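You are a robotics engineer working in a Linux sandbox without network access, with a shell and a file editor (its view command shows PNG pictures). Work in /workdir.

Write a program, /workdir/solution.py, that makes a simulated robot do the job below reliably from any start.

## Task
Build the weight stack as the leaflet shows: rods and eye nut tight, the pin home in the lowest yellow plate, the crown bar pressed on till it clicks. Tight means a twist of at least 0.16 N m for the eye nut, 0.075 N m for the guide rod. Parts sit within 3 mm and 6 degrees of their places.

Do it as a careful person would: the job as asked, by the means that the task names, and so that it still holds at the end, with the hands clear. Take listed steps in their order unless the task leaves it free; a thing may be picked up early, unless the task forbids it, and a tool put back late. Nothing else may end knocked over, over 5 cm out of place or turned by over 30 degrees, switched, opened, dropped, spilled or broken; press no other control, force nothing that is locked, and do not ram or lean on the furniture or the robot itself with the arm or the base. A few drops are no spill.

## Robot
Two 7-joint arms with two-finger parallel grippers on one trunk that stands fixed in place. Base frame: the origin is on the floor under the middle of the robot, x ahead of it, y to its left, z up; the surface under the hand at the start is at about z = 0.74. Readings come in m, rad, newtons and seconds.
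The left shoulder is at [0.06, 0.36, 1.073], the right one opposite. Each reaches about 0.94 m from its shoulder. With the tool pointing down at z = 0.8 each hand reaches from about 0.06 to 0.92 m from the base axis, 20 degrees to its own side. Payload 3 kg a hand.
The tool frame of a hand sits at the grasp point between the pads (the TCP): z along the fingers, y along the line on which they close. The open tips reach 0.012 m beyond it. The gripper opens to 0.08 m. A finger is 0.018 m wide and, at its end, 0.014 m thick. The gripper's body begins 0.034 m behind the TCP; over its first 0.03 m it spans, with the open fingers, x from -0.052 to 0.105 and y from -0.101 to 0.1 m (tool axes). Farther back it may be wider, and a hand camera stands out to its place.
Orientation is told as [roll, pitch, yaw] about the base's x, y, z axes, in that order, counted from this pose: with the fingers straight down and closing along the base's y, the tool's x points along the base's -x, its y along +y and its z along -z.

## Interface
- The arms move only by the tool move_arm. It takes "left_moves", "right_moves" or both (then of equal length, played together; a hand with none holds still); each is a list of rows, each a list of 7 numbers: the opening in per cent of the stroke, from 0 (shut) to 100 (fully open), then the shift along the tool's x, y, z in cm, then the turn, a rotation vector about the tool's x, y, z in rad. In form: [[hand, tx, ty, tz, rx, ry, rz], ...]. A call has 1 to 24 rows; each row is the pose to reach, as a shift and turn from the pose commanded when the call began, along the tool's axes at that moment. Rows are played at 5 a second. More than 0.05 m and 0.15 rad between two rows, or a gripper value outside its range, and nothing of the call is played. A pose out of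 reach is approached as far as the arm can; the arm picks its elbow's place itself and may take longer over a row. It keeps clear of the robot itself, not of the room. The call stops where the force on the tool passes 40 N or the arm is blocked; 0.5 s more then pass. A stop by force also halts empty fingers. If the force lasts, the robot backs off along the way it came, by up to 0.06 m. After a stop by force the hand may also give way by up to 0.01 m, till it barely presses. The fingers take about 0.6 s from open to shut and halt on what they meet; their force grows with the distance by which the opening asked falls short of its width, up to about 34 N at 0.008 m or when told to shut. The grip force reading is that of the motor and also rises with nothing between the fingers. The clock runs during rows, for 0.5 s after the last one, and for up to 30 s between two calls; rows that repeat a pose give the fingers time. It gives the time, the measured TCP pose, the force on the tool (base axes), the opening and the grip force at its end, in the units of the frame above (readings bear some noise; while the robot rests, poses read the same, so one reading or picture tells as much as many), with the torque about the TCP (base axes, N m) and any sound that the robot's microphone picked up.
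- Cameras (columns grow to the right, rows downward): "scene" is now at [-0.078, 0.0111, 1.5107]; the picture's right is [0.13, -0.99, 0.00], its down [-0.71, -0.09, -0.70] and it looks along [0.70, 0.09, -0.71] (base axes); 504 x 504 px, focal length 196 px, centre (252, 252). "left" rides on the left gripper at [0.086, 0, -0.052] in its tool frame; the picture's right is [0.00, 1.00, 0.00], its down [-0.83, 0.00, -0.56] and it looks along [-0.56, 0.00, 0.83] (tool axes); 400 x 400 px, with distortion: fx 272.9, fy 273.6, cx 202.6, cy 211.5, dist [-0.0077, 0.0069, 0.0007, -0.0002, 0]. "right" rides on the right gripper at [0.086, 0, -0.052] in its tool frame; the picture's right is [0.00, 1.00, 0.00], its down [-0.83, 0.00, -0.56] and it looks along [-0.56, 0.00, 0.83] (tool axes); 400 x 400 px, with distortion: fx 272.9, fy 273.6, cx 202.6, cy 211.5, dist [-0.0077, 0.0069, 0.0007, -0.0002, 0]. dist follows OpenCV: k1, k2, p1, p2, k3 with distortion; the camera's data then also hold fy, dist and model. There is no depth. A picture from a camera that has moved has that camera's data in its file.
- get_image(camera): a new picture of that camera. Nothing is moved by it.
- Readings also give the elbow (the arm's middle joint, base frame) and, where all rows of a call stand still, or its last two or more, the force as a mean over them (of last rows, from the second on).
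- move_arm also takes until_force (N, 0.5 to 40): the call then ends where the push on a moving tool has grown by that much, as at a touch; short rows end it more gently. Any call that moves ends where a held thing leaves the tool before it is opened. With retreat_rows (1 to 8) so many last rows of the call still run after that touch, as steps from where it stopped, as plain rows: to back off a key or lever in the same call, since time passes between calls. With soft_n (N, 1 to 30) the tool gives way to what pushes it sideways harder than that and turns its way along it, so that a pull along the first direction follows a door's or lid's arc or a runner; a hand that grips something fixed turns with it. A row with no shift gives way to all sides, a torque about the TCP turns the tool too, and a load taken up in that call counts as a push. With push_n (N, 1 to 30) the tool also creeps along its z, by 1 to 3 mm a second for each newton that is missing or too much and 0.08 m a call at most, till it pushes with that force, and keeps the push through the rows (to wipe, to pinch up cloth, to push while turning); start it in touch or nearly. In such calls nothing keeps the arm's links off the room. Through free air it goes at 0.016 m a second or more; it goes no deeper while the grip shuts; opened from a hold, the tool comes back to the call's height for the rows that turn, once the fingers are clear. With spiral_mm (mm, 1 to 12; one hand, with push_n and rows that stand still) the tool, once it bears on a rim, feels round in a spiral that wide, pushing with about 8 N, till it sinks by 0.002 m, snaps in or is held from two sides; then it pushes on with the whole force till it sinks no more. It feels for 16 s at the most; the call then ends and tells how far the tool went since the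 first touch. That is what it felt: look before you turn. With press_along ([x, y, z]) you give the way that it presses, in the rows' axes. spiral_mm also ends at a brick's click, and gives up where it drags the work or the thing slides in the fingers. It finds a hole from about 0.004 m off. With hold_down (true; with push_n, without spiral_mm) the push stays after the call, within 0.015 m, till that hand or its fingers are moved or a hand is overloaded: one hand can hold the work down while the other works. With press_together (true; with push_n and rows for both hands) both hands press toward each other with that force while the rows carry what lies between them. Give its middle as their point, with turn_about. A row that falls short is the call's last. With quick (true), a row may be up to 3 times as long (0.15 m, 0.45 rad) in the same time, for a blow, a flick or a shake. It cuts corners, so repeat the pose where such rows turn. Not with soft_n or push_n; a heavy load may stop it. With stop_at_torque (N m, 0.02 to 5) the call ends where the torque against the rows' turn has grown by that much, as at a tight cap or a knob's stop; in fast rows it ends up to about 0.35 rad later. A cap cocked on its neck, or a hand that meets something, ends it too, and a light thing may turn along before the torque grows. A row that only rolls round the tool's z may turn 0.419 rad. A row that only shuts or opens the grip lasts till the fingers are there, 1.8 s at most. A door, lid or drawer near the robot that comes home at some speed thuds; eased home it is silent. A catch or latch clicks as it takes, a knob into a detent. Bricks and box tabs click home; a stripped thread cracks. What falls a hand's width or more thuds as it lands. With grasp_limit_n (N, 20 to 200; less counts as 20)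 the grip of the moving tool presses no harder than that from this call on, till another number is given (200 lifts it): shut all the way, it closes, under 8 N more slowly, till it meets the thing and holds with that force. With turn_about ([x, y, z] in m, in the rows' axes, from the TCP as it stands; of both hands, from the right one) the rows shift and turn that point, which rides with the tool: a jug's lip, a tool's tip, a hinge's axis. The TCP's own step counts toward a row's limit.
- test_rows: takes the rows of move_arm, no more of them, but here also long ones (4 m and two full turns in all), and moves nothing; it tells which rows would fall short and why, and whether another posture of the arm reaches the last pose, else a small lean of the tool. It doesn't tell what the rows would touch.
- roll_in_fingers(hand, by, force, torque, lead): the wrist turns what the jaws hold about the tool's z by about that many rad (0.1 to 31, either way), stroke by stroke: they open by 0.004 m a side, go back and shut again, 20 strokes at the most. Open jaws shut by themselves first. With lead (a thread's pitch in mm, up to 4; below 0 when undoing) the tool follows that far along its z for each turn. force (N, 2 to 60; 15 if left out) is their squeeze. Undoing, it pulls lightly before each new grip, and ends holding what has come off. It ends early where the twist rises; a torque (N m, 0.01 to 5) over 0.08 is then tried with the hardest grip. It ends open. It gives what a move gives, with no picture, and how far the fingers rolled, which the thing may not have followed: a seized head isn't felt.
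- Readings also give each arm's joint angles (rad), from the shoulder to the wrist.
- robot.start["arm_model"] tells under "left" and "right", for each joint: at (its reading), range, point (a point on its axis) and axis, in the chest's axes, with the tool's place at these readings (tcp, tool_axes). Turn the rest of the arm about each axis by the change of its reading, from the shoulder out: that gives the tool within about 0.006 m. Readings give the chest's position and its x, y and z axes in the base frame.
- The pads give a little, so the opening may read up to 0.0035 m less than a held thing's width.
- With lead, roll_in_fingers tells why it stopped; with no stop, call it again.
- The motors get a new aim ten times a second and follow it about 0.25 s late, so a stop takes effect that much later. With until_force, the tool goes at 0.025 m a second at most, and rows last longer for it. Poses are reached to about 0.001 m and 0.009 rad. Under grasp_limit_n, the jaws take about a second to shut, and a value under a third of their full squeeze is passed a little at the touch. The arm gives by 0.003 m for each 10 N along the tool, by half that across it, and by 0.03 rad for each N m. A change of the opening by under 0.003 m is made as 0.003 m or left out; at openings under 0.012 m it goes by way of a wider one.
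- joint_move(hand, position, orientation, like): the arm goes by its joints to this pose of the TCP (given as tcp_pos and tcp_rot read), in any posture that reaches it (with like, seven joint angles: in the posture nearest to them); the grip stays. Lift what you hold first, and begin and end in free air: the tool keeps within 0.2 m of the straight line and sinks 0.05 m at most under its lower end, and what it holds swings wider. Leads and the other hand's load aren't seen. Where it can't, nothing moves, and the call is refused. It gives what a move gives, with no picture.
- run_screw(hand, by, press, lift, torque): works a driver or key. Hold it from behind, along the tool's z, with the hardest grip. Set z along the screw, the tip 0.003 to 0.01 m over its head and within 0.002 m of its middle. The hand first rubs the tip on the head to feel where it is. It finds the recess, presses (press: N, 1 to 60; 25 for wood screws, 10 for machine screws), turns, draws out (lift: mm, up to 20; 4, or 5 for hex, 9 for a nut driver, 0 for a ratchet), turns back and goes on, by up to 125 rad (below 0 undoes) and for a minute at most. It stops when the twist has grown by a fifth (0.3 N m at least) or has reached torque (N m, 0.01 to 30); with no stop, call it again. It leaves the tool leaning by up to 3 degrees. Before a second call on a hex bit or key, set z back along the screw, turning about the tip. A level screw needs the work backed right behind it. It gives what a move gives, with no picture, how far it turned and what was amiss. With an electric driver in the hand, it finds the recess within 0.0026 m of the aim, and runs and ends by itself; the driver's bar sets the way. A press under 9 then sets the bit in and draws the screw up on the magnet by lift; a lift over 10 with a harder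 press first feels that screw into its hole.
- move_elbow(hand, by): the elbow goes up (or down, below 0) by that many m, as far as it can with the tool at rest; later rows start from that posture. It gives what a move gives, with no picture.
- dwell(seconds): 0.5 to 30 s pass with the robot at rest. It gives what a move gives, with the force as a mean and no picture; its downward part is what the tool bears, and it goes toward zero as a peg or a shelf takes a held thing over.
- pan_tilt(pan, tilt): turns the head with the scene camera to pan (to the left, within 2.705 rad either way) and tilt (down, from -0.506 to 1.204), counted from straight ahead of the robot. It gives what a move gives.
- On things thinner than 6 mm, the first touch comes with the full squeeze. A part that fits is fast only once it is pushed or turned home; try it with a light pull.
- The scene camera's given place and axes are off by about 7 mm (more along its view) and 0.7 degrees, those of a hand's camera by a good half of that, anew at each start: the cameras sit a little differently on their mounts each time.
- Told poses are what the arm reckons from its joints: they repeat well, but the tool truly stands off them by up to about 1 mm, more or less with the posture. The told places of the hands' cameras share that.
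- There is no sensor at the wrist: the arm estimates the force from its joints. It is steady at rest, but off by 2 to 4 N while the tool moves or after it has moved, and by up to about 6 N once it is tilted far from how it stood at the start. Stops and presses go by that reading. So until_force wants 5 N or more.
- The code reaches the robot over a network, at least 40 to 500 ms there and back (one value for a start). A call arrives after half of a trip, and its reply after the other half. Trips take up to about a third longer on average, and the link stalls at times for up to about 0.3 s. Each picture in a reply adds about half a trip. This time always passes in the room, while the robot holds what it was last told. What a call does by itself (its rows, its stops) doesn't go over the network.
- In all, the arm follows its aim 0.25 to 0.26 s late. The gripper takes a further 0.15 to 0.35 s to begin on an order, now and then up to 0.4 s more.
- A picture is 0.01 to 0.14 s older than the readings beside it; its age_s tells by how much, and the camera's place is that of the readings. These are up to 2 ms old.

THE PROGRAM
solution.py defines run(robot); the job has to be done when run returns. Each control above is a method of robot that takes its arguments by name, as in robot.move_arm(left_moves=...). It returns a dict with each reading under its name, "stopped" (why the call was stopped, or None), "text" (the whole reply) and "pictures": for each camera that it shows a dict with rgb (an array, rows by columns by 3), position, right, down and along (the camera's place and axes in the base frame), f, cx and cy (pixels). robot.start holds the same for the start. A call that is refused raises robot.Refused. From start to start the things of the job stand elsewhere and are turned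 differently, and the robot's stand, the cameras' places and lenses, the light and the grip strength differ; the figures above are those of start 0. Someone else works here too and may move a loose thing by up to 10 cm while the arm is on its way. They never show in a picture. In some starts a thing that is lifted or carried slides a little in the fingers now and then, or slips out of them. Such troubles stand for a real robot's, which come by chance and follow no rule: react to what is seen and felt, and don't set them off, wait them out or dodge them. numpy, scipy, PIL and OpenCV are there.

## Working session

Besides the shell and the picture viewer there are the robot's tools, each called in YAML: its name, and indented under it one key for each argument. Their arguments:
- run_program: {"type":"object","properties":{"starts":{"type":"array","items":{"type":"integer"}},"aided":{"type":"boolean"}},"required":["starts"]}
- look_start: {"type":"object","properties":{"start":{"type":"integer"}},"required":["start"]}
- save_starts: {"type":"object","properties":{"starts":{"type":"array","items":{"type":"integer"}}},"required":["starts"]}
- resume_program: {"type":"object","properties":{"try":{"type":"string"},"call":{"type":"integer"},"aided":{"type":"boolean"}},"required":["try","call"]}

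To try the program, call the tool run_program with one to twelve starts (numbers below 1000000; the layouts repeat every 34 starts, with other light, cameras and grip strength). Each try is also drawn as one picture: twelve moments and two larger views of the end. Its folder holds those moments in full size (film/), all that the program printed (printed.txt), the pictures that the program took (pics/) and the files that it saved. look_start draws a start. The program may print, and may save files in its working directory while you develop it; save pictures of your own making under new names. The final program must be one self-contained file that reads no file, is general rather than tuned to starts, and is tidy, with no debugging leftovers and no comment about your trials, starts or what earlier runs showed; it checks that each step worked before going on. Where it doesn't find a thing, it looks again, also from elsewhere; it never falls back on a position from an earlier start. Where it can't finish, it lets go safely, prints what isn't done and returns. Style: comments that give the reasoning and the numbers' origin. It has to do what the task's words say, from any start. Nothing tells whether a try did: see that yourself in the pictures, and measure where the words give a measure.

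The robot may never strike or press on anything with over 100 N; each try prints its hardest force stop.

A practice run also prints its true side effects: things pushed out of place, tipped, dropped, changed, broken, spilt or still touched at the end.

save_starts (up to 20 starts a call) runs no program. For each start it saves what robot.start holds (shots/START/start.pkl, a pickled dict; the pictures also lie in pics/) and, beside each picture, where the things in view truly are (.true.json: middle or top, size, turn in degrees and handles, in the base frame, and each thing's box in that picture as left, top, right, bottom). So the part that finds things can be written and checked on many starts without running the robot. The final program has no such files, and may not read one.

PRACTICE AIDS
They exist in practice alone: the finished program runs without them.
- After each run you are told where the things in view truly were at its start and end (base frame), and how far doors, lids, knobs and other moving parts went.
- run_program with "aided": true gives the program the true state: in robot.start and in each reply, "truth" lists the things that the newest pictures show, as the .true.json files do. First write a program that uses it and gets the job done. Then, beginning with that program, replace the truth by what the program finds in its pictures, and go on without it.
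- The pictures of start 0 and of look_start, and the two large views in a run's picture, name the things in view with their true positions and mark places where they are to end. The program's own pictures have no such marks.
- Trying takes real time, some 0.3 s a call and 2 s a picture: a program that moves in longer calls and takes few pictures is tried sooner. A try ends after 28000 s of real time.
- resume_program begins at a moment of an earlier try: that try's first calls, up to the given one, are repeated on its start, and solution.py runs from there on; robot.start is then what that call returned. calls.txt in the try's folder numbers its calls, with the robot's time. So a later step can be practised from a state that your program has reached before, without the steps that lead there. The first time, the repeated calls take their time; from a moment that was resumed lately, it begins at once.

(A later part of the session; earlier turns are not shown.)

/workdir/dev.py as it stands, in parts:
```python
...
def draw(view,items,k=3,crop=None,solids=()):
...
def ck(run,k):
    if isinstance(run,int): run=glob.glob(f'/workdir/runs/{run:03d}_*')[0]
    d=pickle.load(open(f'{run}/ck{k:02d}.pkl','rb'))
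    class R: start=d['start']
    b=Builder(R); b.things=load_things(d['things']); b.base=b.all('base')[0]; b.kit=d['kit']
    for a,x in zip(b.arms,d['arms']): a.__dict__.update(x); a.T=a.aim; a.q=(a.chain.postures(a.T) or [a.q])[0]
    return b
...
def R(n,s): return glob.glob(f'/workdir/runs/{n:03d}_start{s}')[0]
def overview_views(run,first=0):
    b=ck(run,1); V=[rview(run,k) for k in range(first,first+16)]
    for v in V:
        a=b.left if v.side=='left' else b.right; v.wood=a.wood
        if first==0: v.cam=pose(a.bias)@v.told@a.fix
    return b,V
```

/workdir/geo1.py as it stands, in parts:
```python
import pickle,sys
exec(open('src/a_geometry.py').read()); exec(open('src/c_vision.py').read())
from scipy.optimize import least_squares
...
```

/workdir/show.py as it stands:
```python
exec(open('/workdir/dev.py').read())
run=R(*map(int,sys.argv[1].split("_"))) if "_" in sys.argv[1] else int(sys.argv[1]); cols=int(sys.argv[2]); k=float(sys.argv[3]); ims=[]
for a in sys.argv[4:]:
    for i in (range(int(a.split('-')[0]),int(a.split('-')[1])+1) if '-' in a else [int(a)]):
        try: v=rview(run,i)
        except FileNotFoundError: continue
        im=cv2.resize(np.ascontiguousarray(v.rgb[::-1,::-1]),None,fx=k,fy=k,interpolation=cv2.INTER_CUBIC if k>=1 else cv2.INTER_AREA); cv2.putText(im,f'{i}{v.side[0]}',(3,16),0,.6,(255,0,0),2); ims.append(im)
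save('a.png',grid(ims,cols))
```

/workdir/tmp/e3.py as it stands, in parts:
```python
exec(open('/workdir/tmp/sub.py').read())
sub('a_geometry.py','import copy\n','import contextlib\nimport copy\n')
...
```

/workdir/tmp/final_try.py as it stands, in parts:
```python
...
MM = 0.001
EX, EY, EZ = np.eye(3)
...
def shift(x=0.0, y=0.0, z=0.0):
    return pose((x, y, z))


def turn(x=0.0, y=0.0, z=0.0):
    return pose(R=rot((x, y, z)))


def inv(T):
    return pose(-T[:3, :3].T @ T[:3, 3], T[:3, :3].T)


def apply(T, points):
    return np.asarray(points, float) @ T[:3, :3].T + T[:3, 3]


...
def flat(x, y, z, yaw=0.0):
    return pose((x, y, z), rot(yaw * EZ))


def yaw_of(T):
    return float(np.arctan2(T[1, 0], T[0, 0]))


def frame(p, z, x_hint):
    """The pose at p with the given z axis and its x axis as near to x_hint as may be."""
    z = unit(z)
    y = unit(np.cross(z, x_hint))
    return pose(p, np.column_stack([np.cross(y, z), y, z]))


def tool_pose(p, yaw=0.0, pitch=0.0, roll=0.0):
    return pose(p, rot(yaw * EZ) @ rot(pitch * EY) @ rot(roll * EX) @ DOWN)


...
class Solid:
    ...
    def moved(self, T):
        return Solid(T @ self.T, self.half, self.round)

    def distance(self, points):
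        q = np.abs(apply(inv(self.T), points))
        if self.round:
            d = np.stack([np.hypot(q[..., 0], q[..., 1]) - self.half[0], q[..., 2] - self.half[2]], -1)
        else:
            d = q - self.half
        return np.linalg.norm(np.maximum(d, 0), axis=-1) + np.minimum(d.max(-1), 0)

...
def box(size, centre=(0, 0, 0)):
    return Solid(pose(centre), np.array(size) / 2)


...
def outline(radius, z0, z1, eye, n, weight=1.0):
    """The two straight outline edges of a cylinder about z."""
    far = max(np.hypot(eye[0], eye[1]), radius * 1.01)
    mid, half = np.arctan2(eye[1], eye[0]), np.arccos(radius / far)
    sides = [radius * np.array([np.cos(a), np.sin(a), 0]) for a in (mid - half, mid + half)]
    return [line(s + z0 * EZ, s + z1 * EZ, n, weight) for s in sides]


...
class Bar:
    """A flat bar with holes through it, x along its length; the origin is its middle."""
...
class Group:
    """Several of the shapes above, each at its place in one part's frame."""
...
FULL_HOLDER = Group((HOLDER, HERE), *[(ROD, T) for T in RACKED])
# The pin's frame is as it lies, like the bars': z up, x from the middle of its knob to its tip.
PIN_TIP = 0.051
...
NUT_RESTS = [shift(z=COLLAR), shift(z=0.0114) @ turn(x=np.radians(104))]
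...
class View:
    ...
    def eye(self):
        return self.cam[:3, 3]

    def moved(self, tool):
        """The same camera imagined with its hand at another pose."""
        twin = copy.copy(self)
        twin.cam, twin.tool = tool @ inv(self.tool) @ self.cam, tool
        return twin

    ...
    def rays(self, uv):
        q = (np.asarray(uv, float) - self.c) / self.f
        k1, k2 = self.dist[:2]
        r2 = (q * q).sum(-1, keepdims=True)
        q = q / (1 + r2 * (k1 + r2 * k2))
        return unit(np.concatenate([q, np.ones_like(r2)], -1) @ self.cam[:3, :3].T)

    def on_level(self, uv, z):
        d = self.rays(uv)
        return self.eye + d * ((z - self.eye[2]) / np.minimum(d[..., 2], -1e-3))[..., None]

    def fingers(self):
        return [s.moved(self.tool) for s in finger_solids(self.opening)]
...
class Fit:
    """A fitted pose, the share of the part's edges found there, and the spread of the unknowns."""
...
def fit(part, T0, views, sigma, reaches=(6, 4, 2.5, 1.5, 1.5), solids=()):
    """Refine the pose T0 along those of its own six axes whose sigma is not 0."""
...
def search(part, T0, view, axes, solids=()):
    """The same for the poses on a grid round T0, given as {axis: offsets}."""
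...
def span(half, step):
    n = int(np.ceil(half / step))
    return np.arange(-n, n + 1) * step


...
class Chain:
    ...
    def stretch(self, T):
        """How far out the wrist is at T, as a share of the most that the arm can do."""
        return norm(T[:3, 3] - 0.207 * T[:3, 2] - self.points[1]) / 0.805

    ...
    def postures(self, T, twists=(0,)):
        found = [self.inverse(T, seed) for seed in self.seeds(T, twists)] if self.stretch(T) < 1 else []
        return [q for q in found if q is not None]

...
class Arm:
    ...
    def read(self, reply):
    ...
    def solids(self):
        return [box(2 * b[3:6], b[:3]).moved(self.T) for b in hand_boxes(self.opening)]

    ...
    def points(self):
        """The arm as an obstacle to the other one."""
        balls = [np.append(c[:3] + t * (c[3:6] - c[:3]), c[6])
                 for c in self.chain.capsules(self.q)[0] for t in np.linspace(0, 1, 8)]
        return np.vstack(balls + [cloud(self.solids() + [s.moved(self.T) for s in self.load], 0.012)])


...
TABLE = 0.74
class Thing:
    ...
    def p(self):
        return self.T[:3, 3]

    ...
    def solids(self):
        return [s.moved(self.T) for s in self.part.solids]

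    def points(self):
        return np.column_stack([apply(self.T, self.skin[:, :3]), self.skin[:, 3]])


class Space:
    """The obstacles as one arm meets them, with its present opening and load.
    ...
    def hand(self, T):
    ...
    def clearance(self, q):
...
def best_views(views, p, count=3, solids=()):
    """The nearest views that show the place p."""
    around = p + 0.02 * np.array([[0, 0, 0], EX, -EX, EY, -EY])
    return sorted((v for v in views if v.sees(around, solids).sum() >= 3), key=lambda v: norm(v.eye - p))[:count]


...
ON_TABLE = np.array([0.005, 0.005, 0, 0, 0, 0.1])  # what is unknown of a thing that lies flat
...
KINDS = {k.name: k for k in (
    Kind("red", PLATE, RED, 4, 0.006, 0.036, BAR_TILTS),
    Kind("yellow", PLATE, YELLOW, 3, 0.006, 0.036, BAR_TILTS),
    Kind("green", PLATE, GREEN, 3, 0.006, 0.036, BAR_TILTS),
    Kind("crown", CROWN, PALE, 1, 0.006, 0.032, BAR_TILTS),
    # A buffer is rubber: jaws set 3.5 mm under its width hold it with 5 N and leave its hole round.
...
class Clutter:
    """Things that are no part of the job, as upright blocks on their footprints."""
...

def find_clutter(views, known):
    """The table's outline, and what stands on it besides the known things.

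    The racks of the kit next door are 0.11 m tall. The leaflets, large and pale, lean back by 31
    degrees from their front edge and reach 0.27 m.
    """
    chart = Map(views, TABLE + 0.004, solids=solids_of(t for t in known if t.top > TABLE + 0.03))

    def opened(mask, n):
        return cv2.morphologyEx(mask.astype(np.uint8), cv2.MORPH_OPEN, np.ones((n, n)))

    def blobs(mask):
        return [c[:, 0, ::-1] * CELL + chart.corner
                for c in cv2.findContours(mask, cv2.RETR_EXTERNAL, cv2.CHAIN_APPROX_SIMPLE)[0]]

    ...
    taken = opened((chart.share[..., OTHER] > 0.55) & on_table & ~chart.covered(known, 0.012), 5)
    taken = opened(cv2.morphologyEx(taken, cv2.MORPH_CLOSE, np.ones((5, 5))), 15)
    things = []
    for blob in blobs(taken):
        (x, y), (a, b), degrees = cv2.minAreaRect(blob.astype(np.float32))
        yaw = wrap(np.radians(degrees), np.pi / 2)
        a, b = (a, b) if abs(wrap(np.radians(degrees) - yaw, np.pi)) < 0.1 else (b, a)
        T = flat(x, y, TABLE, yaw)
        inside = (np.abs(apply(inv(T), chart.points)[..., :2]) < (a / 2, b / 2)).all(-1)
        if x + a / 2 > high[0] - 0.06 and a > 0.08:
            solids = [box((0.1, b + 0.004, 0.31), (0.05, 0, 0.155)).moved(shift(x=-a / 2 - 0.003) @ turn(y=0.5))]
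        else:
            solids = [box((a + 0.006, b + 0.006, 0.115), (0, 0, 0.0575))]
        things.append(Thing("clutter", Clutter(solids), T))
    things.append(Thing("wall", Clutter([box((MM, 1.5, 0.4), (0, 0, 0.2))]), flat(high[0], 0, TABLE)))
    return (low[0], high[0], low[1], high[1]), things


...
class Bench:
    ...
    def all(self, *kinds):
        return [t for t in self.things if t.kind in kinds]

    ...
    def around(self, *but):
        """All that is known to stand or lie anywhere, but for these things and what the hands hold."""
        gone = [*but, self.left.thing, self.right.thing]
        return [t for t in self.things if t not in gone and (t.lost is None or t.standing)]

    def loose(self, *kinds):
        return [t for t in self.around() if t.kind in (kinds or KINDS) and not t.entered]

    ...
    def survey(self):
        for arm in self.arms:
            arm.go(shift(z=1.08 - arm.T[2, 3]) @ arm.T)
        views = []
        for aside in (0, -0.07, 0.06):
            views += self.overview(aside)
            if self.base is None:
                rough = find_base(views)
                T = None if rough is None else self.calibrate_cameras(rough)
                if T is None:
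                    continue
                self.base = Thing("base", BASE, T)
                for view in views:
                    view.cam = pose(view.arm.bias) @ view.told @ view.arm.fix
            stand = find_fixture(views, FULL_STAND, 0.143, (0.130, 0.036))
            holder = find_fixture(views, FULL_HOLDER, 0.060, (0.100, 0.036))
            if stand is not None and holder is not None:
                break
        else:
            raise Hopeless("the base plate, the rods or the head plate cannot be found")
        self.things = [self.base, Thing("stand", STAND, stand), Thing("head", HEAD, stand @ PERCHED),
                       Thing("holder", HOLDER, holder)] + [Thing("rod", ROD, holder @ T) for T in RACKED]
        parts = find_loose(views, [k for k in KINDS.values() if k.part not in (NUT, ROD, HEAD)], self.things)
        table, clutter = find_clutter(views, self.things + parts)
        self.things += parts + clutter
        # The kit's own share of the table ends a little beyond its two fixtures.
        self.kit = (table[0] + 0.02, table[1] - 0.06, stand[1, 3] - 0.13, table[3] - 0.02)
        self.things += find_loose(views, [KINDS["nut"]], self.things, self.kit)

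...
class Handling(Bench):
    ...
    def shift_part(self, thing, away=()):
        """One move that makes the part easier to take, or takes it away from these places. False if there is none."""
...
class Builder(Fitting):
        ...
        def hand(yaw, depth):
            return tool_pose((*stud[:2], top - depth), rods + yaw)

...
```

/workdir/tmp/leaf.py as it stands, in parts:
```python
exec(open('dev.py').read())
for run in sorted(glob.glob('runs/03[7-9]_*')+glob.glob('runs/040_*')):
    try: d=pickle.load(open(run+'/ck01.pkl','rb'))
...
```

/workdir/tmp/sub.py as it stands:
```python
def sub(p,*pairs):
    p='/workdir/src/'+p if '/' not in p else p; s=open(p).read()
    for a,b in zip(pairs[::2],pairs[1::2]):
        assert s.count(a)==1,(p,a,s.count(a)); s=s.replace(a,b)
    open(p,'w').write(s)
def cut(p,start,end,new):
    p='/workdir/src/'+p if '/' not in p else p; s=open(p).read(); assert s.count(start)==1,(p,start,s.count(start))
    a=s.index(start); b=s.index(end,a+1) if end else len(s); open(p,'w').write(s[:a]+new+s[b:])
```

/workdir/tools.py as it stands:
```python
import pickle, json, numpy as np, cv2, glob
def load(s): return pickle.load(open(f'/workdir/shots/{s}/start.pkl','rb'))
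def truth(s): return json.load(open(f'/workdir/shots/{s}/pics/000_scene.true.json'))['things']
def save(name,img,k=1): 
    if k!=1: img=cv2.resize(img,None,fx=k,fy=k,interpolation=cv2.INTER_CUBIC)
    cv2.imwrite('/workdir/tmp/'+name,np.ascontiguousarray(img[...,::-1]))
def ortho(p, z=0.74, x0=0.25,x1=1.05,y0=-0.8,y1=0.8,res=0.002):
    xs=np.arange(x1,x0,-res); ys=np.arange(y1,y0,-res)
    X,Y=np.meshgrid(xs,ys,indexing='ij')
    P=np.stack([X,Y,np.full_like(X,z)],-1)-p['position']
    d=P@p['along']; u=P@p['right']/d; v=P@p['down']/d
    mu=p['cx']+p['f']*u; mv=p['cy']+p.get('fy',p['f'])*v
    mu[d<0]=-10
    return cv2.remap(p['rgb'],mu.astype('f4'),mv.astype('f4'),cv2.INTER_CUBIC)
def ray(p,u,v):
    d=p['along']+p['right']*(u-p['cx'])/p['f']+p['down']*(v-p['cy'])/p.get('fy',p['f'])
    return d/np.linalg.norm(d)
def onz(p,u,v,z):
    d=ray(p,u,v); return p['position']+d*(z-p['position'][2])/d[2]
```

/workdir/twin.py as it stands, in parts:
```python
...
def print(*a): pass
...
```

```bash
cd /workdir; cat > tmp/k61.py <<'E'
exec(open('dev.py').read())
b=ck(R(40,61),20)
for a in b.arms: a.q=a.home_posture; a.T=a.aim=a.home; a.opening=a.grip=.08
t=b.loose('buffer')[0]; print(b.loose('buffer'), t.p)
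t.T=frame((.744,.082,.755),(0,1,0),EX)
print(t.upended,[(k.kind,k.p.round(2)) for k in b.things if not k.built])
import collections
C=collections.Counter()
for arm in b.arms:
  sp=Space(arm,b.around()+[arm.mate],0.)
  for way in (EY,-EY):
    for pitch in (0,.3,.55,.75,.9,-.3):
      s=''
      for yaw in np.arange(12)*np.pi/6:
        G=tool_pose(t.p+.02*EZ-.03*way,yaw,pitch)
        if arm.chain.stretch(G)>1: s+='   far'; continue
        h=sp.hand(G); qs=arm.chain.postures(G)
        s+='  hand' if h<0 else '   ik ' if not qs else f'{sp.clearance(qs[0])*1000:6.0f}'
      print(arm.side,way[1],pitch,s)
E
python3 tmp/k61.py; python3 show.py 40_61 3 1 157 158 159; cp tmp/a.png tmp/b.png;  python3 show.py 40_59 4 .8 30 31 32 33 34 35 36
```

```text
[<__main__.Thing object at 0x7fcad7cf0520>] [0.8642 0.3234 0.747 ]
True [('base', array([0.61, 0.06, 0.75])), ('stand', array([ 0.75, -0.29,  0.74])), ('holder', array([0.74, 0.43, 0.74])), ('crown', array([0.41, 0.08, 0.75])), ('buffer', array([0.74, 0.08, 0.76])), ('clutter', array([0.96, 0.06, 0.74])), ('clutter', array([ 0.95, -0.65,  0.74])), ('clutter', array([ 0.62, -0.67,  0.74])), ('clutter', array([ 0.64, -0.43,  0.74])), ('clutter', array([ 0.64, -0.55,  0.74])), ('wall', array([1.08, 0.  , 0.74]))]
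left 1.0 0    -59   -59   -59   -59   ik    -59   -59   -59   -59   -59   -59   -59
left 1.0 0.3    far    -8   -14   -25  hand  hand   -68  hand  hand   -52   far   far
left 1.0 0.55    far   far     1   -21  hand  hand   -65  hand  hand   far   far   far
left 1.0 0.75    far   far     1    -1  hand  hand  hand  hand  hand   far   far   far
left 1.0 0.9    far   far     1     1  hand  hand  hand  hand  hand   far   far   far
left 1.0 -0.3   hand  hand  hand   ik    far   far   far    -8   -14   -25  hand  hand
left -1.0 0    -44   -44   -44   -44   ik    -44   -44   -44   -44   -44   -44   -44
left -1.0 0.3    -11    -5   -13   -36  hand  hand   -36   -42  hand   -54   -33   -18
left -1.0 0.55    far   far     1     1  hand  hand   -50  hand  hand   -68   far   far
left -1.0 0.75    far   far     1     1  hand  hand  hand  hand  hand   -44   far   far
left -1.0 0.9    far   far     1     1  hand  hand  hand  hand  hand   far   far   far
left -1.0 -0.3   hand  hand  hand   ik    ik    -18   -11    -5   -13   -36  hand  hand
right 1.0 0    -40   -40   -40   -40   -40   -40   -40   -40   ik    ik    -40   -40
right 1.0 0.3    far   far   far   far   far  hand   -51  hand  hand   -56   far   far
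right 1.0 0.55    far   far   far   far   far  hand   -63  hand  hand   -35   far   far
right 1.0 0.75    far   far   far   far   far  hand  hand  hand  hand    -2   far   far
right 1.0 0.9    far   far   far   far   far  hand  hand  hand  hand     1   far   far
right 1.0 -0.3   hand  hand  hand   -57   far   far   far   far   far   far   far  hand
right -1.0 0    far   far   far   far   far   far   far   far   far   far   far   far
right -1.0 0.3    far   far   far   far   far   far   -60   -52  hand   ik    far   far
right -1.0 0.55    far   far   far   far   far  hand   -66  hand  hand   -54   far   far
right -1.0 0.75    far   far   far   far   far  hand  hand  hand  hand   -44   far   far
right -1.0 0.9    far   far   far   far   far  hand  hand  hand  hand   -23   far   far
right -1.0 -0.3   hand  hand  hand   ik    far   far   far   far   far   far   far   far
```

View /workdir/tmp/a.png

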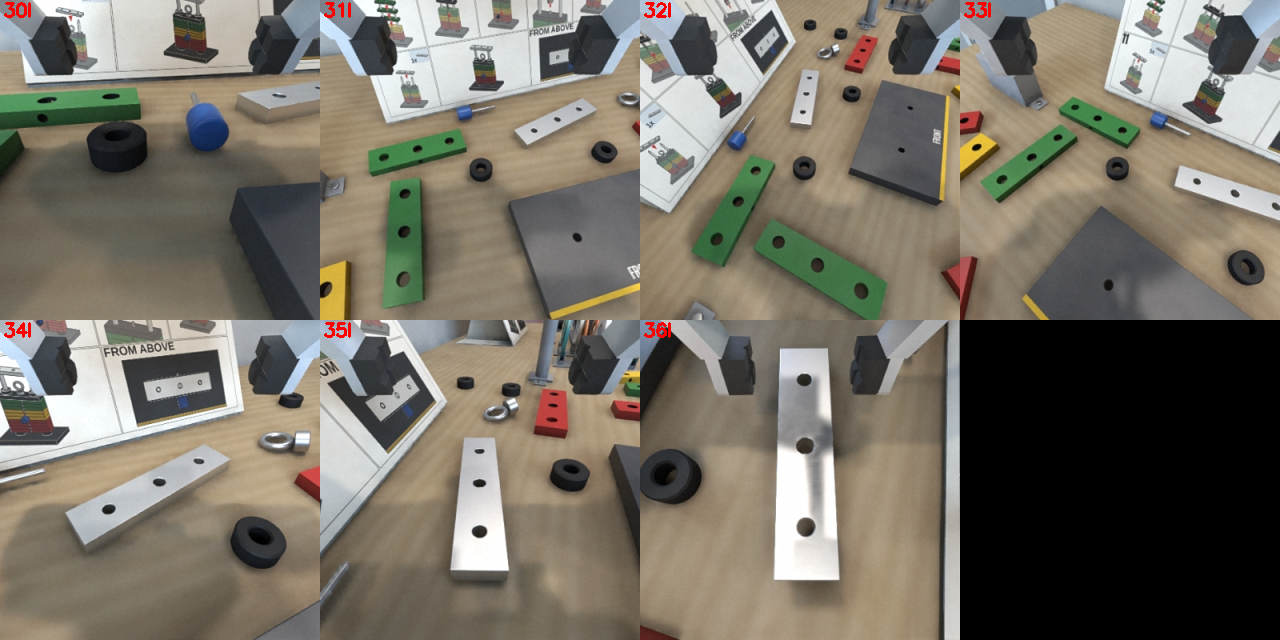

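```bash
cd /workdir; grep -v -e '^  ' -e 'fallen?' runs/040_start59/log.txt | sed -n '/put aside crown/,/step 0/p;/step 15/,$p' | cut -c1-190
```

```text
[137 280s v36] put aside crown [0.488 0.075 0.746] -6.063e-17 -0.0002969 True
[147 307s v39] confirm nut 0.6493001 [ 0.155  0.864 -0.745]
[147 307s v39]    last 0.6296 81
[149 311s v39] drag nut right [ 0.826 -0.113  0.752] [ 0.706 -0.084  0.753] 0 [ 0.28   0.094 -0.955]
[151 315s v39]    !! move_arm stopped in row 7 (right hand): touch
[161 341s v42] found nut 0.6190712 [ 0.704 -0.083  0.753] [ 0.     0.97  -0.242]
[168 355s v45] confirm nut 0.6083742 [ 0.038  0.005 -0.769]
[168 355s v45]    last 0.5185 81
[178 379s v45]    !! move_arm stopped in row 10 (right hand): touch
[178 379s v45] put aside nut [ 0.513 -0.125  0.751] 1.159e-17 0.0003721 True
[189 406s v48] confirm pin 0.5134 [-1.165 -0.149  0.   ]
[189 406s v48]    last 0.5714 63
[189 406s v48] void pin 0.01098 False
[197 422s v51] confirm pin 0.5668 [0.479 0.429 0.   ]
[197 422s v51]    last 0.6032 63
[201 428s v51] drag pin left [0.875 0.177 0.75 ] [0.815 0.161 0.75 ] 0 [ 0.284  0.081 -0.955]
[202 431s v51]    !! move_arm stopped in row 9 (left hand): touch
[211 450s v54] found pin 0.7553 [0.846 0.163 0.749] [0.119 0.    0.993]
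[213 456s v54] === checkpoint 2 call 213 cpu 29 q3 0.007 -0.168
[213 456s v54] --- step 0 rod
[844 2045s v151] --- step 15 pin
[847 2057s v151] swing home right [ 0.311 -0.024 -0.278 -0.007 -0.202  0.024  0.178]
[848 2059s v151]    swung [ 0.0105 -0.0033 -0.0071  0.0039 -0.005  -0.0022  0.009 ] [0.0002 0.0001 0.0001]
[882 2108s v167] found crown 0.9629 [0.488 0.074 0.746] [0. 0. 1.]
[882 2108s v167] found buffer 0.9887 [ 0.837 -0.193  0.747] [0. 0. 1.]
[882 2108s v167] found buffer 0.9661 [ 0.919 -0.205  0.747] [0. 0. 1.]
[882 2108s v167] found pin 0.8783 [0.845 0.163 0.75 ] [0. 0. 1.]
[882 2108s v167] found nut 0.66321874 [ 0.51  -0.126  0.753] [ 0.     0.97  -0.242]
[889 2131s v170] confirm pin 0.6383 [0.0048 0.1261 0.    ]
[889 2131s v170]    last 0.6406 64
[891 2134s v170] drag pin left [0.845 0.163 0.75 ] [0.815 0.178 0.75 ] 0 [ 0.139 -0.412 -0.9  ]
[892 2137s v170]    !! move_arm stopped in row 8 (left hand): touch
[902 2158s v173] found pin 0.8032 [0.837 0.171 0.749] [ 0.1   -0.     0.995]
[937 2216s v189] found crown 0.868 [0.488 0.074 0.746] [0. 0. 1.]
[937 2216s v189] found buffer 0.9661 [ 0.837 -0.193  0.747] [0. 0. 1.]
[937 2216s v189] found buffer 0.956 [ 0.92  -0.205  0.747] [0. 0. 1.]
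[937 2216s v189] found pin 0.8677 [0.836 0.171 0.75 ] [0. 0. 1.]
[937 2216s v189] found nut 0.64824975 [ 0.511 -0.126  0.753] [ 0.     0.97  -0.242]
[944 2240s v192] confirm pin 0.5579 [0.1744 0.1798 0.    ]
[944 2240s v192]    last 0.625 64
[945 2242s v192] drag pin left [0.836 0.171 0.75 ] [0.806 0.186 0.75 ] 0 [ 0.142 -0.411 -0.9  ]
[946 2245s v192]    !! move_arm stopped in row 9 (left hand): touch
[956 2266s v195] found pin 0.7606 [0.814 0.185 0.75 ] [0.126 0.    0.992]
[956 2266s v195] Traceback (most recent call last):
<run_path>.Hopeless: no pin can be reached
```

```bash
cd /workdir; for w in 37_15 37_18 38_0 38_10 38_21 38_6 38_8 39_29 39_33 37_23 38_2 39_32 37_28; do echo "-- $w"; tail -7 tmp/tw/${w}_2.txt | grep -v -e resurvey -e RESULT | cut -c1-110; done; echo; grep -A3 "SLIP head" $(grep -l "RESULT.*OK" tmp/tw/*_2.txt) | cut -c8-120 | head -50
```

```text
-- 37_15
  [8] put aside rod [0.69  0.421 0.746] 1.641 0.000 True
  [8] pass left rod
  [24] SLIP head [ 0.752 -0.284  0.759] 2.275 0.096
  [24] TROUBLE head left the tool
-- 37_18
  [34] SLIP green [ 0.541 -0.106  0.746] 1.432 1.000
  [34] TROUBLE green left the tool
  [37] SLIP head [ 0.721 -0.133  0.759] -2.876 0.096
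  [37] TROUBLE head left the tool
-- 38_0
  [23] put aside yellow [ 0.556 -0.25   0.746] 0.785 0.000 True
  [25] put aside green [0.681 0.6   0.746] 1.571 0.000 True
  [27] SLIP head [ 0.664 -0.263  0.759] 1.498 0.096
  [27] TROUBLE head left the tool
-- 38_10
  [32] void no way yellow
  [38] drag yellow right [ 0.494 -0.311  0.746] [ 0.494 -0.281  0.746] 0.000 [ 0.  0. -1.]
  [42] SLIP head [ 0.725 -0.361  0.759] -0.043 0.096
  [42] TROUBLE head left the tool
-- 38_21
  [43] TROUBLE yellow left the tool
  [44] topple True
  [49] SLIP head [ 0.617 -0.385  0.759] -0.607 0.096
  [49] TROUBLE head left the tool
-- 38_6
  [26] drag yellow left [ 0.628 -0.292  0.746] [ 0.567 -0.269  0.746] 0.080 [ 0.094 -0.425 -0.9  ]
  [28] put aside yellow [ 0.512 -0.25   0.746] -0.785 0.000 True
  [32] SLIP head [ 0.591 -0.255  0.759] 2.092 0.096
  [32] TROUBLE head left the tool
-- 38_8
  [6] TROUBLE rod left the tool
  [7] pass left rod
  [24] SLIP head [ 0.743 -0.171  0.759] -0.947 0.096
  [24] TROUBLE head left the tool
-- 39_29
  [29] put aside red [ 0.462 -0.449  0.746] 3.142 0.000 True
  [33] put aside yellow [ 0.487 -0.399  0.746] -0.785 0.000 True
  [36] SLIP head [ 0.756 -0.449  0.759] -3.080 0.096
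  [36] TROUBLE head left the tool
-- 39_33
  [26] drag green left [0.879 0.292 0.746] [0.849 0.247 0.746] 0.000 [ 0.294 -0.025 -0.955]
  [27] put aside green [0.662 0.225 0.746] 1.571 0.000 True
  [27] SLIP head [ 0.681 -0.351  0.759] -1.324 0.096
  [27] TROUBLE head left the tool
-- 37_23
  [23] TROUBLE rod no place to lay down the rod
  [25] TROUBLE rod no place to lay down the rod
  [27] TROUBLE rod no place to lay down the rod
  [30] TROUBLE rod no place to lay down the rod
  [32] TROUBLE rod no place to lay down the rod
  [34] TROUBLE rod no place to lay down the rod
-- 38_2
  [8] drag crown left [ 0.73  -0.04   0.746] [0.685 0.05  0.746] 0.000 [ 0.  0. -1.]
  [9] put aside crown [0.355 0.05  0.746] 1.571 0.000 True
  [10] SLIP rod [0.791 0.266 0.746] 1.130 0.000
  [10] TROUBLE rod left the tool
-- 39_32
  [9] TROUBLE rod left the tool
  [10] SLIP rod [0.549 0.372 0.746] -3.099 0.000
  [10] TROUBLE rod left the tool
  [12] pass left rod
-- 37_28
  [32] TROUBLE yellow left the tool
  [34] topple False
  [35] topple False
  [36] topple False

37_11_2.txt:  [34] SLIP head [ 0.729 -0.276  0.759] -2.998 0.096
37_11_2.txt-  [34] TROUBLE head left the tool
37_11_2.txt-  [36] pass right head
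37_11_2.txt-  [38] slide pin 0.012

37_14_2.txt:  [39] SLIP head [ 0.787 -0.116  0.759] -0.682 0.096
37_14_2.txt-  [39] TROUBLE red left the tool
37_14_2.txt-  [43] drag yellow right [ 0.574 -0.274  0.746] [ 0.544 -0.274  0.746] 0.000 [ 0.  0. -1.]
37_14_2.txt-  [44] put aside yellow [ 0.465 -0.299  0.746] -0.000 0.000 True

37_16_2.txt:  [31] SLIP head [ 0.602 -0.265  0.759] 2.953 0.096
37_16_2.txt-  [31] TROUBLE head left the tool
37_16_2.txt-  [33] pass left head
37_16_2.txt-  [35] slide pin 0.016

37_19_2.txt:  [29] SLIP head [ 0.732 -0.211  0.759] 1.233 0.096
37_19_2.txt-  [29] TROUBLE head left the tool
37_19_2.txt-  [31] pass right head
37_19_2.txt-  [33] slide pin 0.016

37_25_2.txt:  [37] SLIP head [ 0.689 -0.238  0.759] 0.081 0.096
37_25_2.txt-  [37] TROUBLE head left the tool
37_25_2.txt-  [38] put aside head [ 0.685 -0.194  0.758] -0.000 0.000 True
37_25_2.txt-  [39] pass right head
37_25_2.txt:  [39] SLIP head [ 0.653 -0.191  0.759] 2.801 0.096
37_25_2.txt-  [39] TROUBLE head left the tool
37_25_2.txt-  [40] void no way head
37_25_2.txt-  [40] pass left head

37_26_2.txt:  [36] SLIP head [ 0.656 -0.081  0.759] -1.752 0.096
37_26_2.txt-  [36] TROUBLE head left the tool
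37_26_2.txt-  [37] pass right head
37_26_2.txt-  [39] slide pin 0.012

38_13_2.txt:  [51] SLIP head [ 0.702 -0.209  0.759] -1.475 0.096
38_13_2.txt-  [51] TROUBLE head left the tool
38_13_2.txt:  [53] SLIP head [ 0.761 -0.182  0.759] -2.176 0.096
38_13_2.txt-  [53] TROUBLE head left the tool
38_13_2.txt-  [54] put aside head [ 0.706 -0.174  0.758] -1.571 0.000 True
38_13_2.txt-  [55] pass right head

38_22_2.txt:  [25] SLIP head [ 0.759 -0.158  0.759] -0.722 0.096
38_22_2.txt-  [25] TROUBLE head left the tool
38_22_2.txt-  [27] put aside head [ 0.438 -0.15   0.758] 1.571 0.000 True
38_22_2.txt-  [27] pass left head

38_30_2.txt:  [24] SLIP head [ 0.8   -0.236  0.759] 1.573 0.096
38_30_2.txt-  [24] TROUBLE yellow left the tool
38_30_2.txt-  [29] put aside crown [ 0.513 -0.175  0.746] 0.000 0.000 True
38_30_2.txt-  [34] put aside head [ 0.706 -0.225  0.758] -1.571 0.000 True
```

```bash
cd /workdir; grep -h -A12 "TROUBLE head.*left the tool" runs/03[5-9]*/log.txt runs/040*/log.txt | grep -v -e '^  ' -e 'fallen?' | cut -c1-150 | head -60; grep -c "left the tool" runs/038*/printed.txt runs/039*/printed.txt runs/040*/printed.txt | tr '\n' ' ' | sed 's/runs\///g; s/\/printed.txt//g'; echo; cat runs/038*/printed.txt runs/039*/printed.txt runs/040*/printed.txt | grep "left the tool" | cut -d: -f1 | sort | uniq -c
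```

```text
[772 1781s v128] TROUBLE head right arm: stopped in row 6 (right hand): the held thing left the tool; the commanded pose is now the measured one
[781 1796s v130] still stands head 0.9094
[782 1800s v130] swing home right [ 0.259  -0.0194 -0.2359 -0.0029 -0.1689  0.0118  0.1456]
[783 1801s v130]    swung [ 0.006   0.0016 -0.0069  0.0001 -0.0029 -0.0002 -0.0024] [-0.0002  0.0004 -0.0002]
[788 1813s v132] follow base 0.8667 [-0.0265  0.0889  0.    ] -0.003599 2
[793 1820s v134] fixture head 0.5701 0.7774 [-0.943  0.535  1.165] [-0.0025 -0.0078  0.0045]
[802 1838s v135] regard head 0.814 86 [-0.017 -0.146  0.517] [-0.0045  0.0098  0.0043] [0.0431 0.0391 0.0788] [0.0045 0.0019 0.001 ] 0.814
[802 1838s v135] sides [([-0.0, 0.075, -0.04], 140), ([-0.0, -0.075, -0.04], 140)]
[806 1842s v137] anchor 0.9046 283 [-0.018 -0.362  0.485] [-0.0002  0.0002 -0.0004] [0.0463 0.0403 0.1114]
[806 1842s v137] regard head 0.814 86 [-0.357  0.043  0.287] [-0.0002 -0.0006 -0.0006] [0.0451 0.037  0.0773] [0.0045 0.0019 0.001 ] 0.814
[816 1864s v137] helper grip 0.0358 33.8 [0.5 1.4 1.9]
[819 1872s v137] lowered 0.002039 [-0.7 -0.5  0. ]
[822 1875s v138] anchor 0.9396 149 [-0.606 -0.158  0.574] [-0.0007 -0.0036 -0.0014] [0.0508 0.1929 0.1308]
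038_start0:1 038_start10:2 038_start13:0 038_start2:2 038_start21:0 038_start22:2 038_start30:2 038_start31:0 038_start4:0 038_start6:0 038_start7:0 038_start8:0 039_start1:0 039_start11:3 039_start12:0 039_start14:1 039_start17:0 039_start24:0 039_start29:4 039_start3:0 039_start32:4 039_start33:0 039_start5:0 039_start9:0 040_start43:2 040_start49:2 040_start50:0 040_start52:0 040_start53:0 040_start54:0 040_start57:3 040_start58:2 040_start59:0 040_start60:1 040_start61:3 040_start62:6 
      4 buffer
      6 clearing the site
      1 crown
      6 green
      1 head
      6 nut
      8 red
      3 rod
      5 yellow
```

```bash
cd /workdir; cat > tmp/dead.py <<'E'
import sys
exec(open('dev.py').read())
def LOG(*a): pass
n,s,k=map(int,sys.argv[1].split('_')); mode=sys.argv[2]
b=ck(R(n,s),k)
for a in b.arms: a.q=a.home_posture; a.T=a.aim=a.home; a.opening=a.grip=.08
b.things=[t for t in b.things if t.built or t.kind not in KINDS or t.kind=='head' and t.standing and mode!='head']
class Go(Exception): pass
def go(tag):
    def f(*a,**k): raise Go(tag)
    return f
b.pick=go('G'); b.drag=lambda t,p,path: (_ for _ in ()).throw(Go('d')); b.park=go('T')
rng=np.random.default_rng(1); B=b.base.p; tot=bad=0
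for dx in np.arange(.2,-.25,-.04):
    s=''
    for dy in np.arange(.44,-.45,-.04):
        kind={'rim':'buffer','edge':'red'}.get(mode,mode); K=KINDS[kind]
        rest={'rim':shift(z=.015)@turn(x=np.pi/2),'edge':shift(z=.018)@turn(x=np.pi/2),'nut':NUT_RESTS[1],'rod':shift(z=.006)@turn(y=np.pi/2)@shift(z=.12),'head':shift(z=.0186)@turn(x=1.475)@shift(z=.02)}.get(mode,shift(z=K.height))
        t=Thing(kind,K.part,flat(B[0]+dx,B[1]+dy,TABLE,rng.uniform(-np.pi,np.pi))@rest); P=t.points()
        if any((so.distance(P[:,:3])-P[:,3]).min()<.001 for o in b.things for so in o.solids()): s+='# '; continue
        if len(sys.argv)>3 and dx<-.05: s+='  '; continue
        b.things.append(t)
        try: r=b.shift_part(t); r='.' if not r else '?'
        except Go as e: r=str(e)
        b.things.remove(t); s+=('X' if r=='.' else r.lower() if r!='G' else '-')+' '; tot+=1; bad+=r=='.'
    print(f'{dx:5.2f} {s}',flush=True)
print(sys.argv[1:],B.round(2),bad,'of',tot,'cpu',round(time.process_time()))
E
export OMP_NUM_THREADS=1; (timeout 550 python3 tmp/dead.py 40_61_20 rim x > tmp/d1.txt &  timeout 550 python3 tmp/dead.py 40_58_20 rim x > tmp/d2.txt; wait); cat tmp/d1.txt tmp/d2.txt
```

```text
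 0.20 t t t t t t t t X X X X X X t t t t t t X t t 
 0.16 # # # # t t t t t X X X X t t t t t t # # # X 
 0.12 # # # # t t t t t t X X t t t t t t t # # # # 
 0.08 t t t t t t t t t X X X X X t t t t t t X X # 
 0.04 t t t t t t t t X # # # # # t t t t t t t X # 
-0.00 t t t t t t t t X # # # # # X t t t t t t X # 
-0.04 t t t t t t t t t # # # # # t t t t t t t X # 
-0.08                                               
-0.12                                               
-0.16                                               
-0.20                                               
-0.24                                               
['40_61_20', 'rim', 'x'] [0.61 0.06 0.75] 27 of 127 cpu 55
 0.20 X X X X X t t X X X X X X X X t t X X X X X X 
 0.16 # # # # t t t t t X X X X X t t t t t # # # X 
 0.12 # # # # t t t t t t X X X t t t t t t # # # # 
 0.08 t t t t t t t t t X X X X X t t t t t t X X # 
 0.04 t t t t t t t t X # # # # # t t t t t t t X # 
-0.00 t t t t t t t t X # # # # # X t t t t t t X # 
-0.04 t t t t t t t t t # # # # # t t t t t t t X # 
-0.08                                               
-0.12                                               
-0.16                                               
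-0.20                                               
-0.24                                               
['40_58_20', 'rim', 'x'] [0.66 0.06 0.75] 41 of 127 cpu 65
```

```bash
cd /workdir; cat > tmp/leaf2.py <<'E'
exec(open('dev.py').read())
def sheet(w,l,lean): return Group((Bar((l,w,.002),[],step=.008),turn(y=lean-np.pi/2)@shift(x=l/2)))
LEAFLET=sheet(.42,.31,.54)
def find_leaflet(views, base):
    behind = flat(base[0, 3] + 0.25, base[1, 3], TABLE)
    near = best_views(views, behind[:3, 3], 4)
    grid = {0: span(0.07, 0.003), 1: span(0.07, 0.003), 5: span(0.09, 0.03)}
    fits = [fit(LEAFLET, search(LEAFLET, behind, view, grid)[0], near, ON_TABLE) for view in near]
    return max(fits, key=lambda f: f.share, default=Fit(None)),near,fits
ims=[]
for run in sorted(glob.glob('runs/039_*')+glob.glob('runs/040_*')):
    b,V=overview_views(run); t0=time.process_time()
    f,near,fits=find_leaflet(V,b.base.T)
    print(run[5:],round(f.share,2),f.count,(f.T[:3,3]-b.base.p).round(3),round(yaw_of(f.T),3),[round(x.share,2) for x in fits],round(time.process_time()-t0,1))
    if run[-2:] in('49','59','61'): ims+=[draw(v,[(LEAFLET,f.T)],1) for v in near[:3]]
save('a.png',grid(ims,3))
E
python3 tmp/leaf2.py
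```

```text
039_start1 0.61 265 [ 0.242  0.035 -0.009] 0.047 [0.51, 0.61, 0.61, 0.61] 0.8
039_start11 0.86 319 [ 0.245 -0.031 -0.009] -0.005 [0.86, 0.85, 0.86, 0.86] 0.9
039_start12 0.78 280 [ 0.234  0.018 -0.009] -0.014 [0.78, 0.78, 0.78, 0.78] 0.6
039_start14 0.75 273 [ 0.238 -0.009 -0.009] 0.01 [0.75, 0.75, 0.75, 0.75] 0.8
039_start17 0.77 292 [ 0.257  0.009 -0.009] -0.023 [0.77, 0.77, 0.77, 0.77] 0.7
039_start24 0.88 286 [ 0.254  0.018 -0.009] -0.034 [0.88, 0.88, 0.88, 0.88] 0.8
039_start29 0.81 307 [ 0.248 -0.    -0.009] 0.017 [0.81, 0.81, 0.79, 0.79] 0.8
039_start3 0.82 329 [ 0.247 -0.037 -0.009] 0.033 [0.82, 0.82, 0.82, 0.82] 0.9
039_start32 0.7 356 [ 0.246  0.026 -0.009] 0.013 [0.7, 0.69, 0.7, 0.69] 0.8
039_start33 0.8 301 [ 0.247 -0.004 -0.009] -0.067 [0.8, 0.8, 0.8, 0.8] 0.8
039_start5 0.87 289 [ 0.258 -0.002 -0.009] 0.027 [0.85, 0.87, 0.85, 0.8] 0.8
039_start9 0.79 276 [ 0.24   0.    -0.009] -0.001 [0.79, 0.79, 0.79, 0.79] 0.7
040_start43 0.88 314 [ 0.24  -0.001 -0.009] 0.002 [0.88, 0.88, 0.88, 0.88] 0.9
040_start49 0.72 337 [ 0.259  0.005 -0.009] 0.012 [0.72, 0.71, 0.71, 0.72] 0.8
040_start50 0.76 294 [ 0.241 -0.001 -0.009] -0.001 [0.76, 0.74, 0.74, 0.73] 0.8
040_start52 0.79 273 [ 0.254  0.017 -0.009] 0.028 [0.79, 0.79, 0.79, 0.79] 0.6
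040_start53 0.79 272 [ 0.258 -0.018 -0.009] 0.03 [0.79, 0.78, 0.79, 0.79] 0.7
040_start54 0.79 300 [ 0.251  0.022 -0.009] -0.018 [0.79, 0.79, 0.79, 0.79] 0.7
040_start57 0.76 293 [ 0.243 -0.014 -0.009] 0.006 [0.76, 0.76, 0.76, 0.76] 0.7
040_start58 0.89 283 [ 0.254  0.018 -0.009] -0.037 [0.89, 0.89, 0.89, 0.89] 0.8
040_start59 0.83 282 [ 0.248  0.031 -0.009] 0.071 [0.83, 0.83, 0.83, 0.83] 0.7
040_start60 0.76 306 [ 0.245 -0.022 -0.009] -0.072 [0.7, 0.7, 0.7, 0.76] 0.9
040_start61 0.88 296 [ 0.253 -0.005 -0.009] 0.027 [0.88, 0.88, 0.88, 0.88] 0.7
040_start62 0.82 315 [ 0.247 -0.015 -0.009] -0.044 [0.82, 0.82, 0.82, 0.82] 0.8
```

View /workdir/tmp/a.png

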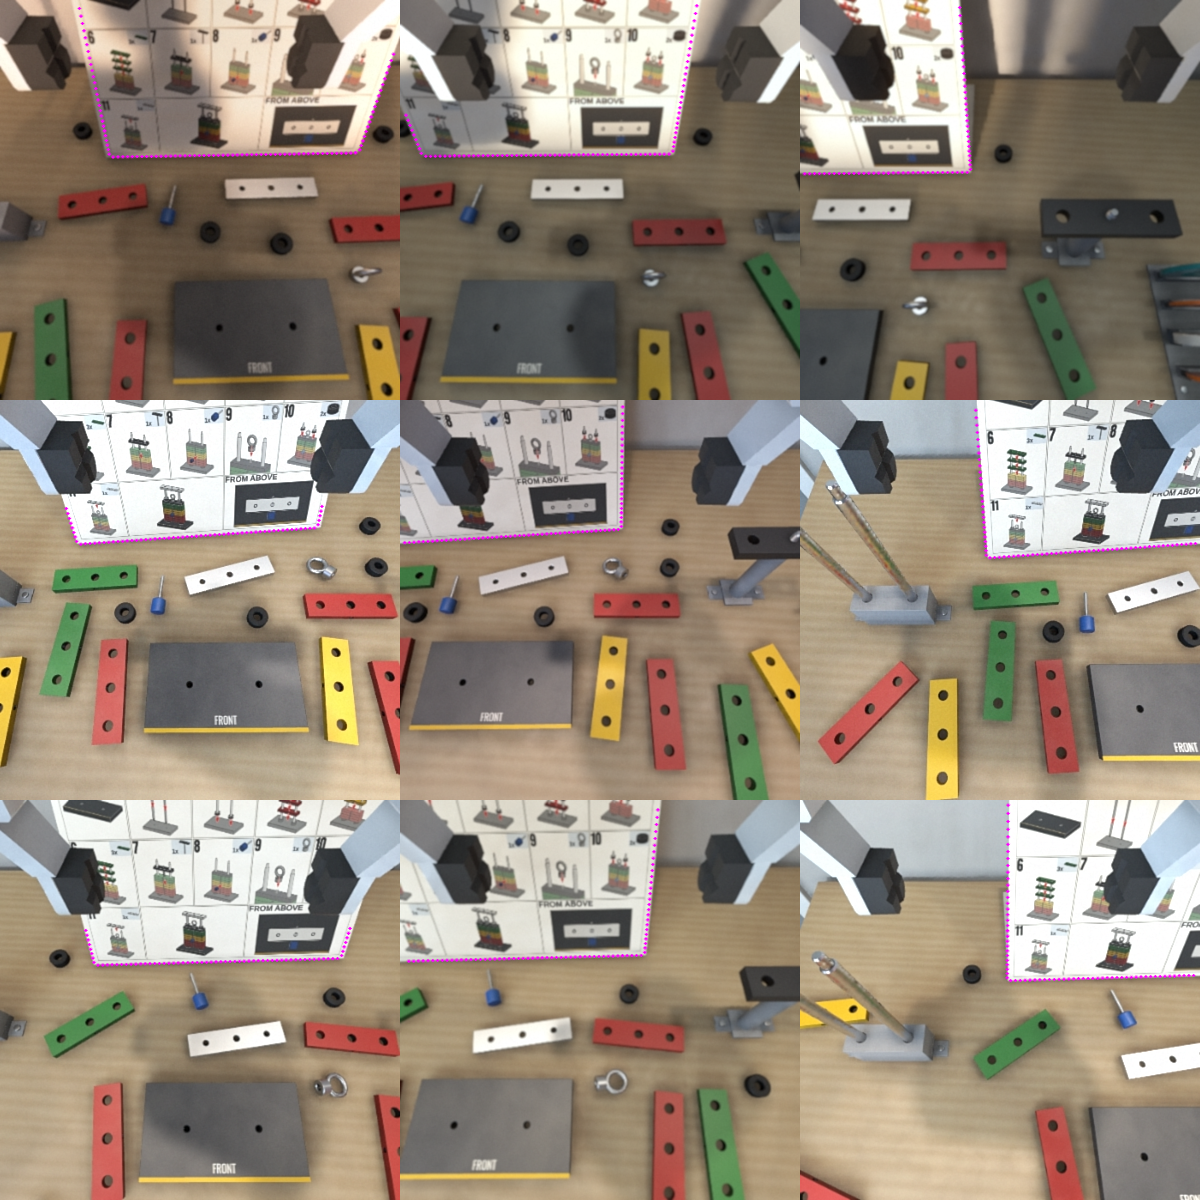

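```bash
cd /workdir; cp -r src tmp/src_040; cat > tmp/e1.py <<'E'
exec(open('tmp/sub.py').read())
sub('b_parts','''# The pin's frame is as it lies''','''# The leaflet is an A3 board that leans back by 31 degrees; its origin is the middle of its front edge.
LEAFLET = Group((Bar((0.31, 0.42, 0.002), [], step=8 * MM), turn(y=-np.radians(59)) @ shift(x=0.155)))
# The pin's frame is as it lies''')
sub('c_vision','''    def on_level(self, uv, z):
        d = self.rays(uv)
        return self.eye + d * ((z - self.eye[2]) / np.minimum(d[..., 2], -1e-3))[..., None]

''','')
sub('g_finding','''def find_clutter(views, known):
    """The table's outline, and what stands on it besides the known things.

    The racks of the kit next door are 0.11 m tall. The leaflets, large and pale, lean back by 31
    degrees from their front edge and reach 0.27 m.
    """
''','''def leaflet_block(T, width):
    """A leaflet with its prop as an obstacle; T is the middle of its front edge."""
    block = box((0.1, width + 0.008, 0.31), (0.05, 0, 0.155))
    return Thing("clutter", Clutter([block.moved(shift(x=-0.005) @ turn(y=0.5))]), T)


def find_leaflet(views, base):
    """The kit's leaflet, behind the base plate. In warm sun paper has the wood's tint, so it is told by its outline."""
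    grid = {0: span(0.07, 0.003), 1: span(0.07, 0.003), 5: span(0.09, 0.03)}
    for back, aside in itertools.product((0.25, 0.13, 0.37), (0, -0.12, 0.12)):
        T = flat(base.p[0] + back, base.p[1] + aside, TABLE)
        near = best_views(views, T[:3, 3], 4)
        fits = [fit(LEAFLET, search(LEAFLET, T, view, grid)[0], near, ON_TABLE) for view in near]
        if any(f.share > 0.5 for f in fits):
            return [leaflet_block(max(fits, key=lambda f: f.share).T, 0.42)]
    return []


def find_clutter(views, known):
    """The table's outline, and what stands on it besides the known things.

    That is the kit next door: its racks, which are 0.11 m tall, and at the back its leaflet.
    """
''','''        inside = (np.abs(apply(inv(T), chart.points)[..., :2]) < (a / 2, b / 2)).all(-1)
        if x + a / 2 > high[0] - 0.06 and a > 0.08:
            solids = [box((0.1, b + 0.004, 0.31), (0.05, 0, 0.155)).moved(shift(x=-a / 2 - 0.003) @ turn(y=0.5))]
        else:
            solids = [box((a + 0.006, b + 0.006, 0.115), (0, 0, 0.0575))]
        things.append(Thing("clutter", Clutter(solids), T))
''','''        if x + a / 2 > high[0] - 0.06 and a > 0.08:
            things.append(leaflet_block(T @ shift(x=-a / 2), b))
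        else:
            things.append(Thing("clutter", Clutter([box((a + 0.006, b + 0.006, 0.115), (0, 0, 0.0575))]), T))
''')
sub('i_bench','''        table, clutter = find_clutter(views, self.things + parts)
        self.things += parts + clutter
''','''        self.things += parts + find_leaflet(views, self.base)
        table, clutter = find_clutter(views, self.things)
        self.things += clutter
''')
E
python3 tmp/e1.py; grep -n "rays(" src/*.py; cat > tmp/leaf3.py <<'E'
exec(open('dev.py').read())
for run in sorted(glob.glob('runs/03[89]_*')+glob.glob('runs/040_*'))[int(sys.argv[1])::2]:
    b,V=overview_views(run); known=[t for t in b.things if t.kind not in('clutter','wall','nut')]
    L=find_leaflet(V,b.base); tb,cl=find_clutter(V,known+L); B=b.base.p; s=''
    for t in L+cl:
        if t.kind=='clutter':
            so=t.solids()[0]; P=t.points()
            if P[:,1].max()-B[1]>-.44: s+=(' L' if so.half[2]>.1 else ' r')+f'[x{P[:,0].min()-B[0]:.2f} y{P[:,1].min()-B[1]:.2f}..{P[:,1].max()-B[1]:.2f}]'
    old=b.all('wall')[0].p[0]
    print(run[5:].replace('start',''),s,len(cl),len(b.all('clutter','wall')),np.round(np.array(tb)-[b.kit[0]-.02,old,0,b.kit[3]+.02],3)[[0,1,3]])
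E
export OMP_NUM_THREADS=1; python3 tmp/leaf3.py 0 > tmp/d1.txt & python3 tmp/leaf3.py 1 > tmp/d2.txt; wait; cat tmp/d1.txt tmp/d2.txt
```

```text
src/c_vision.py:56:    def rays(self, uv):
src/c_vision.py:64:        d = self.rays(uv)Traceback (most recent call last):
  File "/workdir/tmp/e1.py", line 2, in <module>
    sub('b_parts','''# The pin's frame is as it lies''','''# The leaflet is an A3 board that leans back by 31 degrees; its origin is the middle of its front edge.
    ~~~^^^^^^^^^^^^^^^^^^^^^^^^^^^^^^^^^^^^^^^^^^^^^^^^^^^^^^^^^^^^^^^^^^^^^^^^^^^^^^^^^^^^^^^^^^^^^^^^^^^^^^^^^^^^^^^^^^^^^^^^^^^^^^^^^^^^^^^^^^^^^^^^^^^^^^^^^^^
    LEAFLET = Group((Bar((0.31, 0.42, 0.002), [], step=8 * MM), turn(y=-np.radians(59)) @ shift(x=0.155)))
    ^^^^^^^^^^^^^^^^^^^^^^^^^^^^^^^^^^^^^^^^^^^^^^^^^^^^^^^^^^^^^^^^^^^^^^^^^^^^^^^^^^^^^^^^^^^^^^^^^^^^^^
    # The pin's frame is as it lies''')
    ^^^^^^^^^^^^^^^^^^^^^^^^^^^^^^^^^^^
  File "<string>", line 2, in sub
FileNotFoundError: [Errno 2] No such file or directory: '/workdir/src/b_parts'
Traceback (most recent call last):
  File "/workdir/tmp/leaf3.py", line 4, in <module>
    L=find_leaflet(V,b.base); tb,cl=find_clutter(V,known+L); B=b.base.p; s=''
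      ^^^^^^^^^^^^
NameError: name 'find_leaflet' is not defined. Did you mean: 'find_fallen'?
Traceback (most recent call last):
  File "/workdir/tmp/leaf3.py", line 4, in <module>
    L=find_leaflet(V,b.base); tb,cl=find_clutter(V,known+L); B=b.base.p; s=''
      ^^^^^^^^^^^^
NameError: name 'find_leaflet' is not defined. Did you mean: 'find_fallen'?
```

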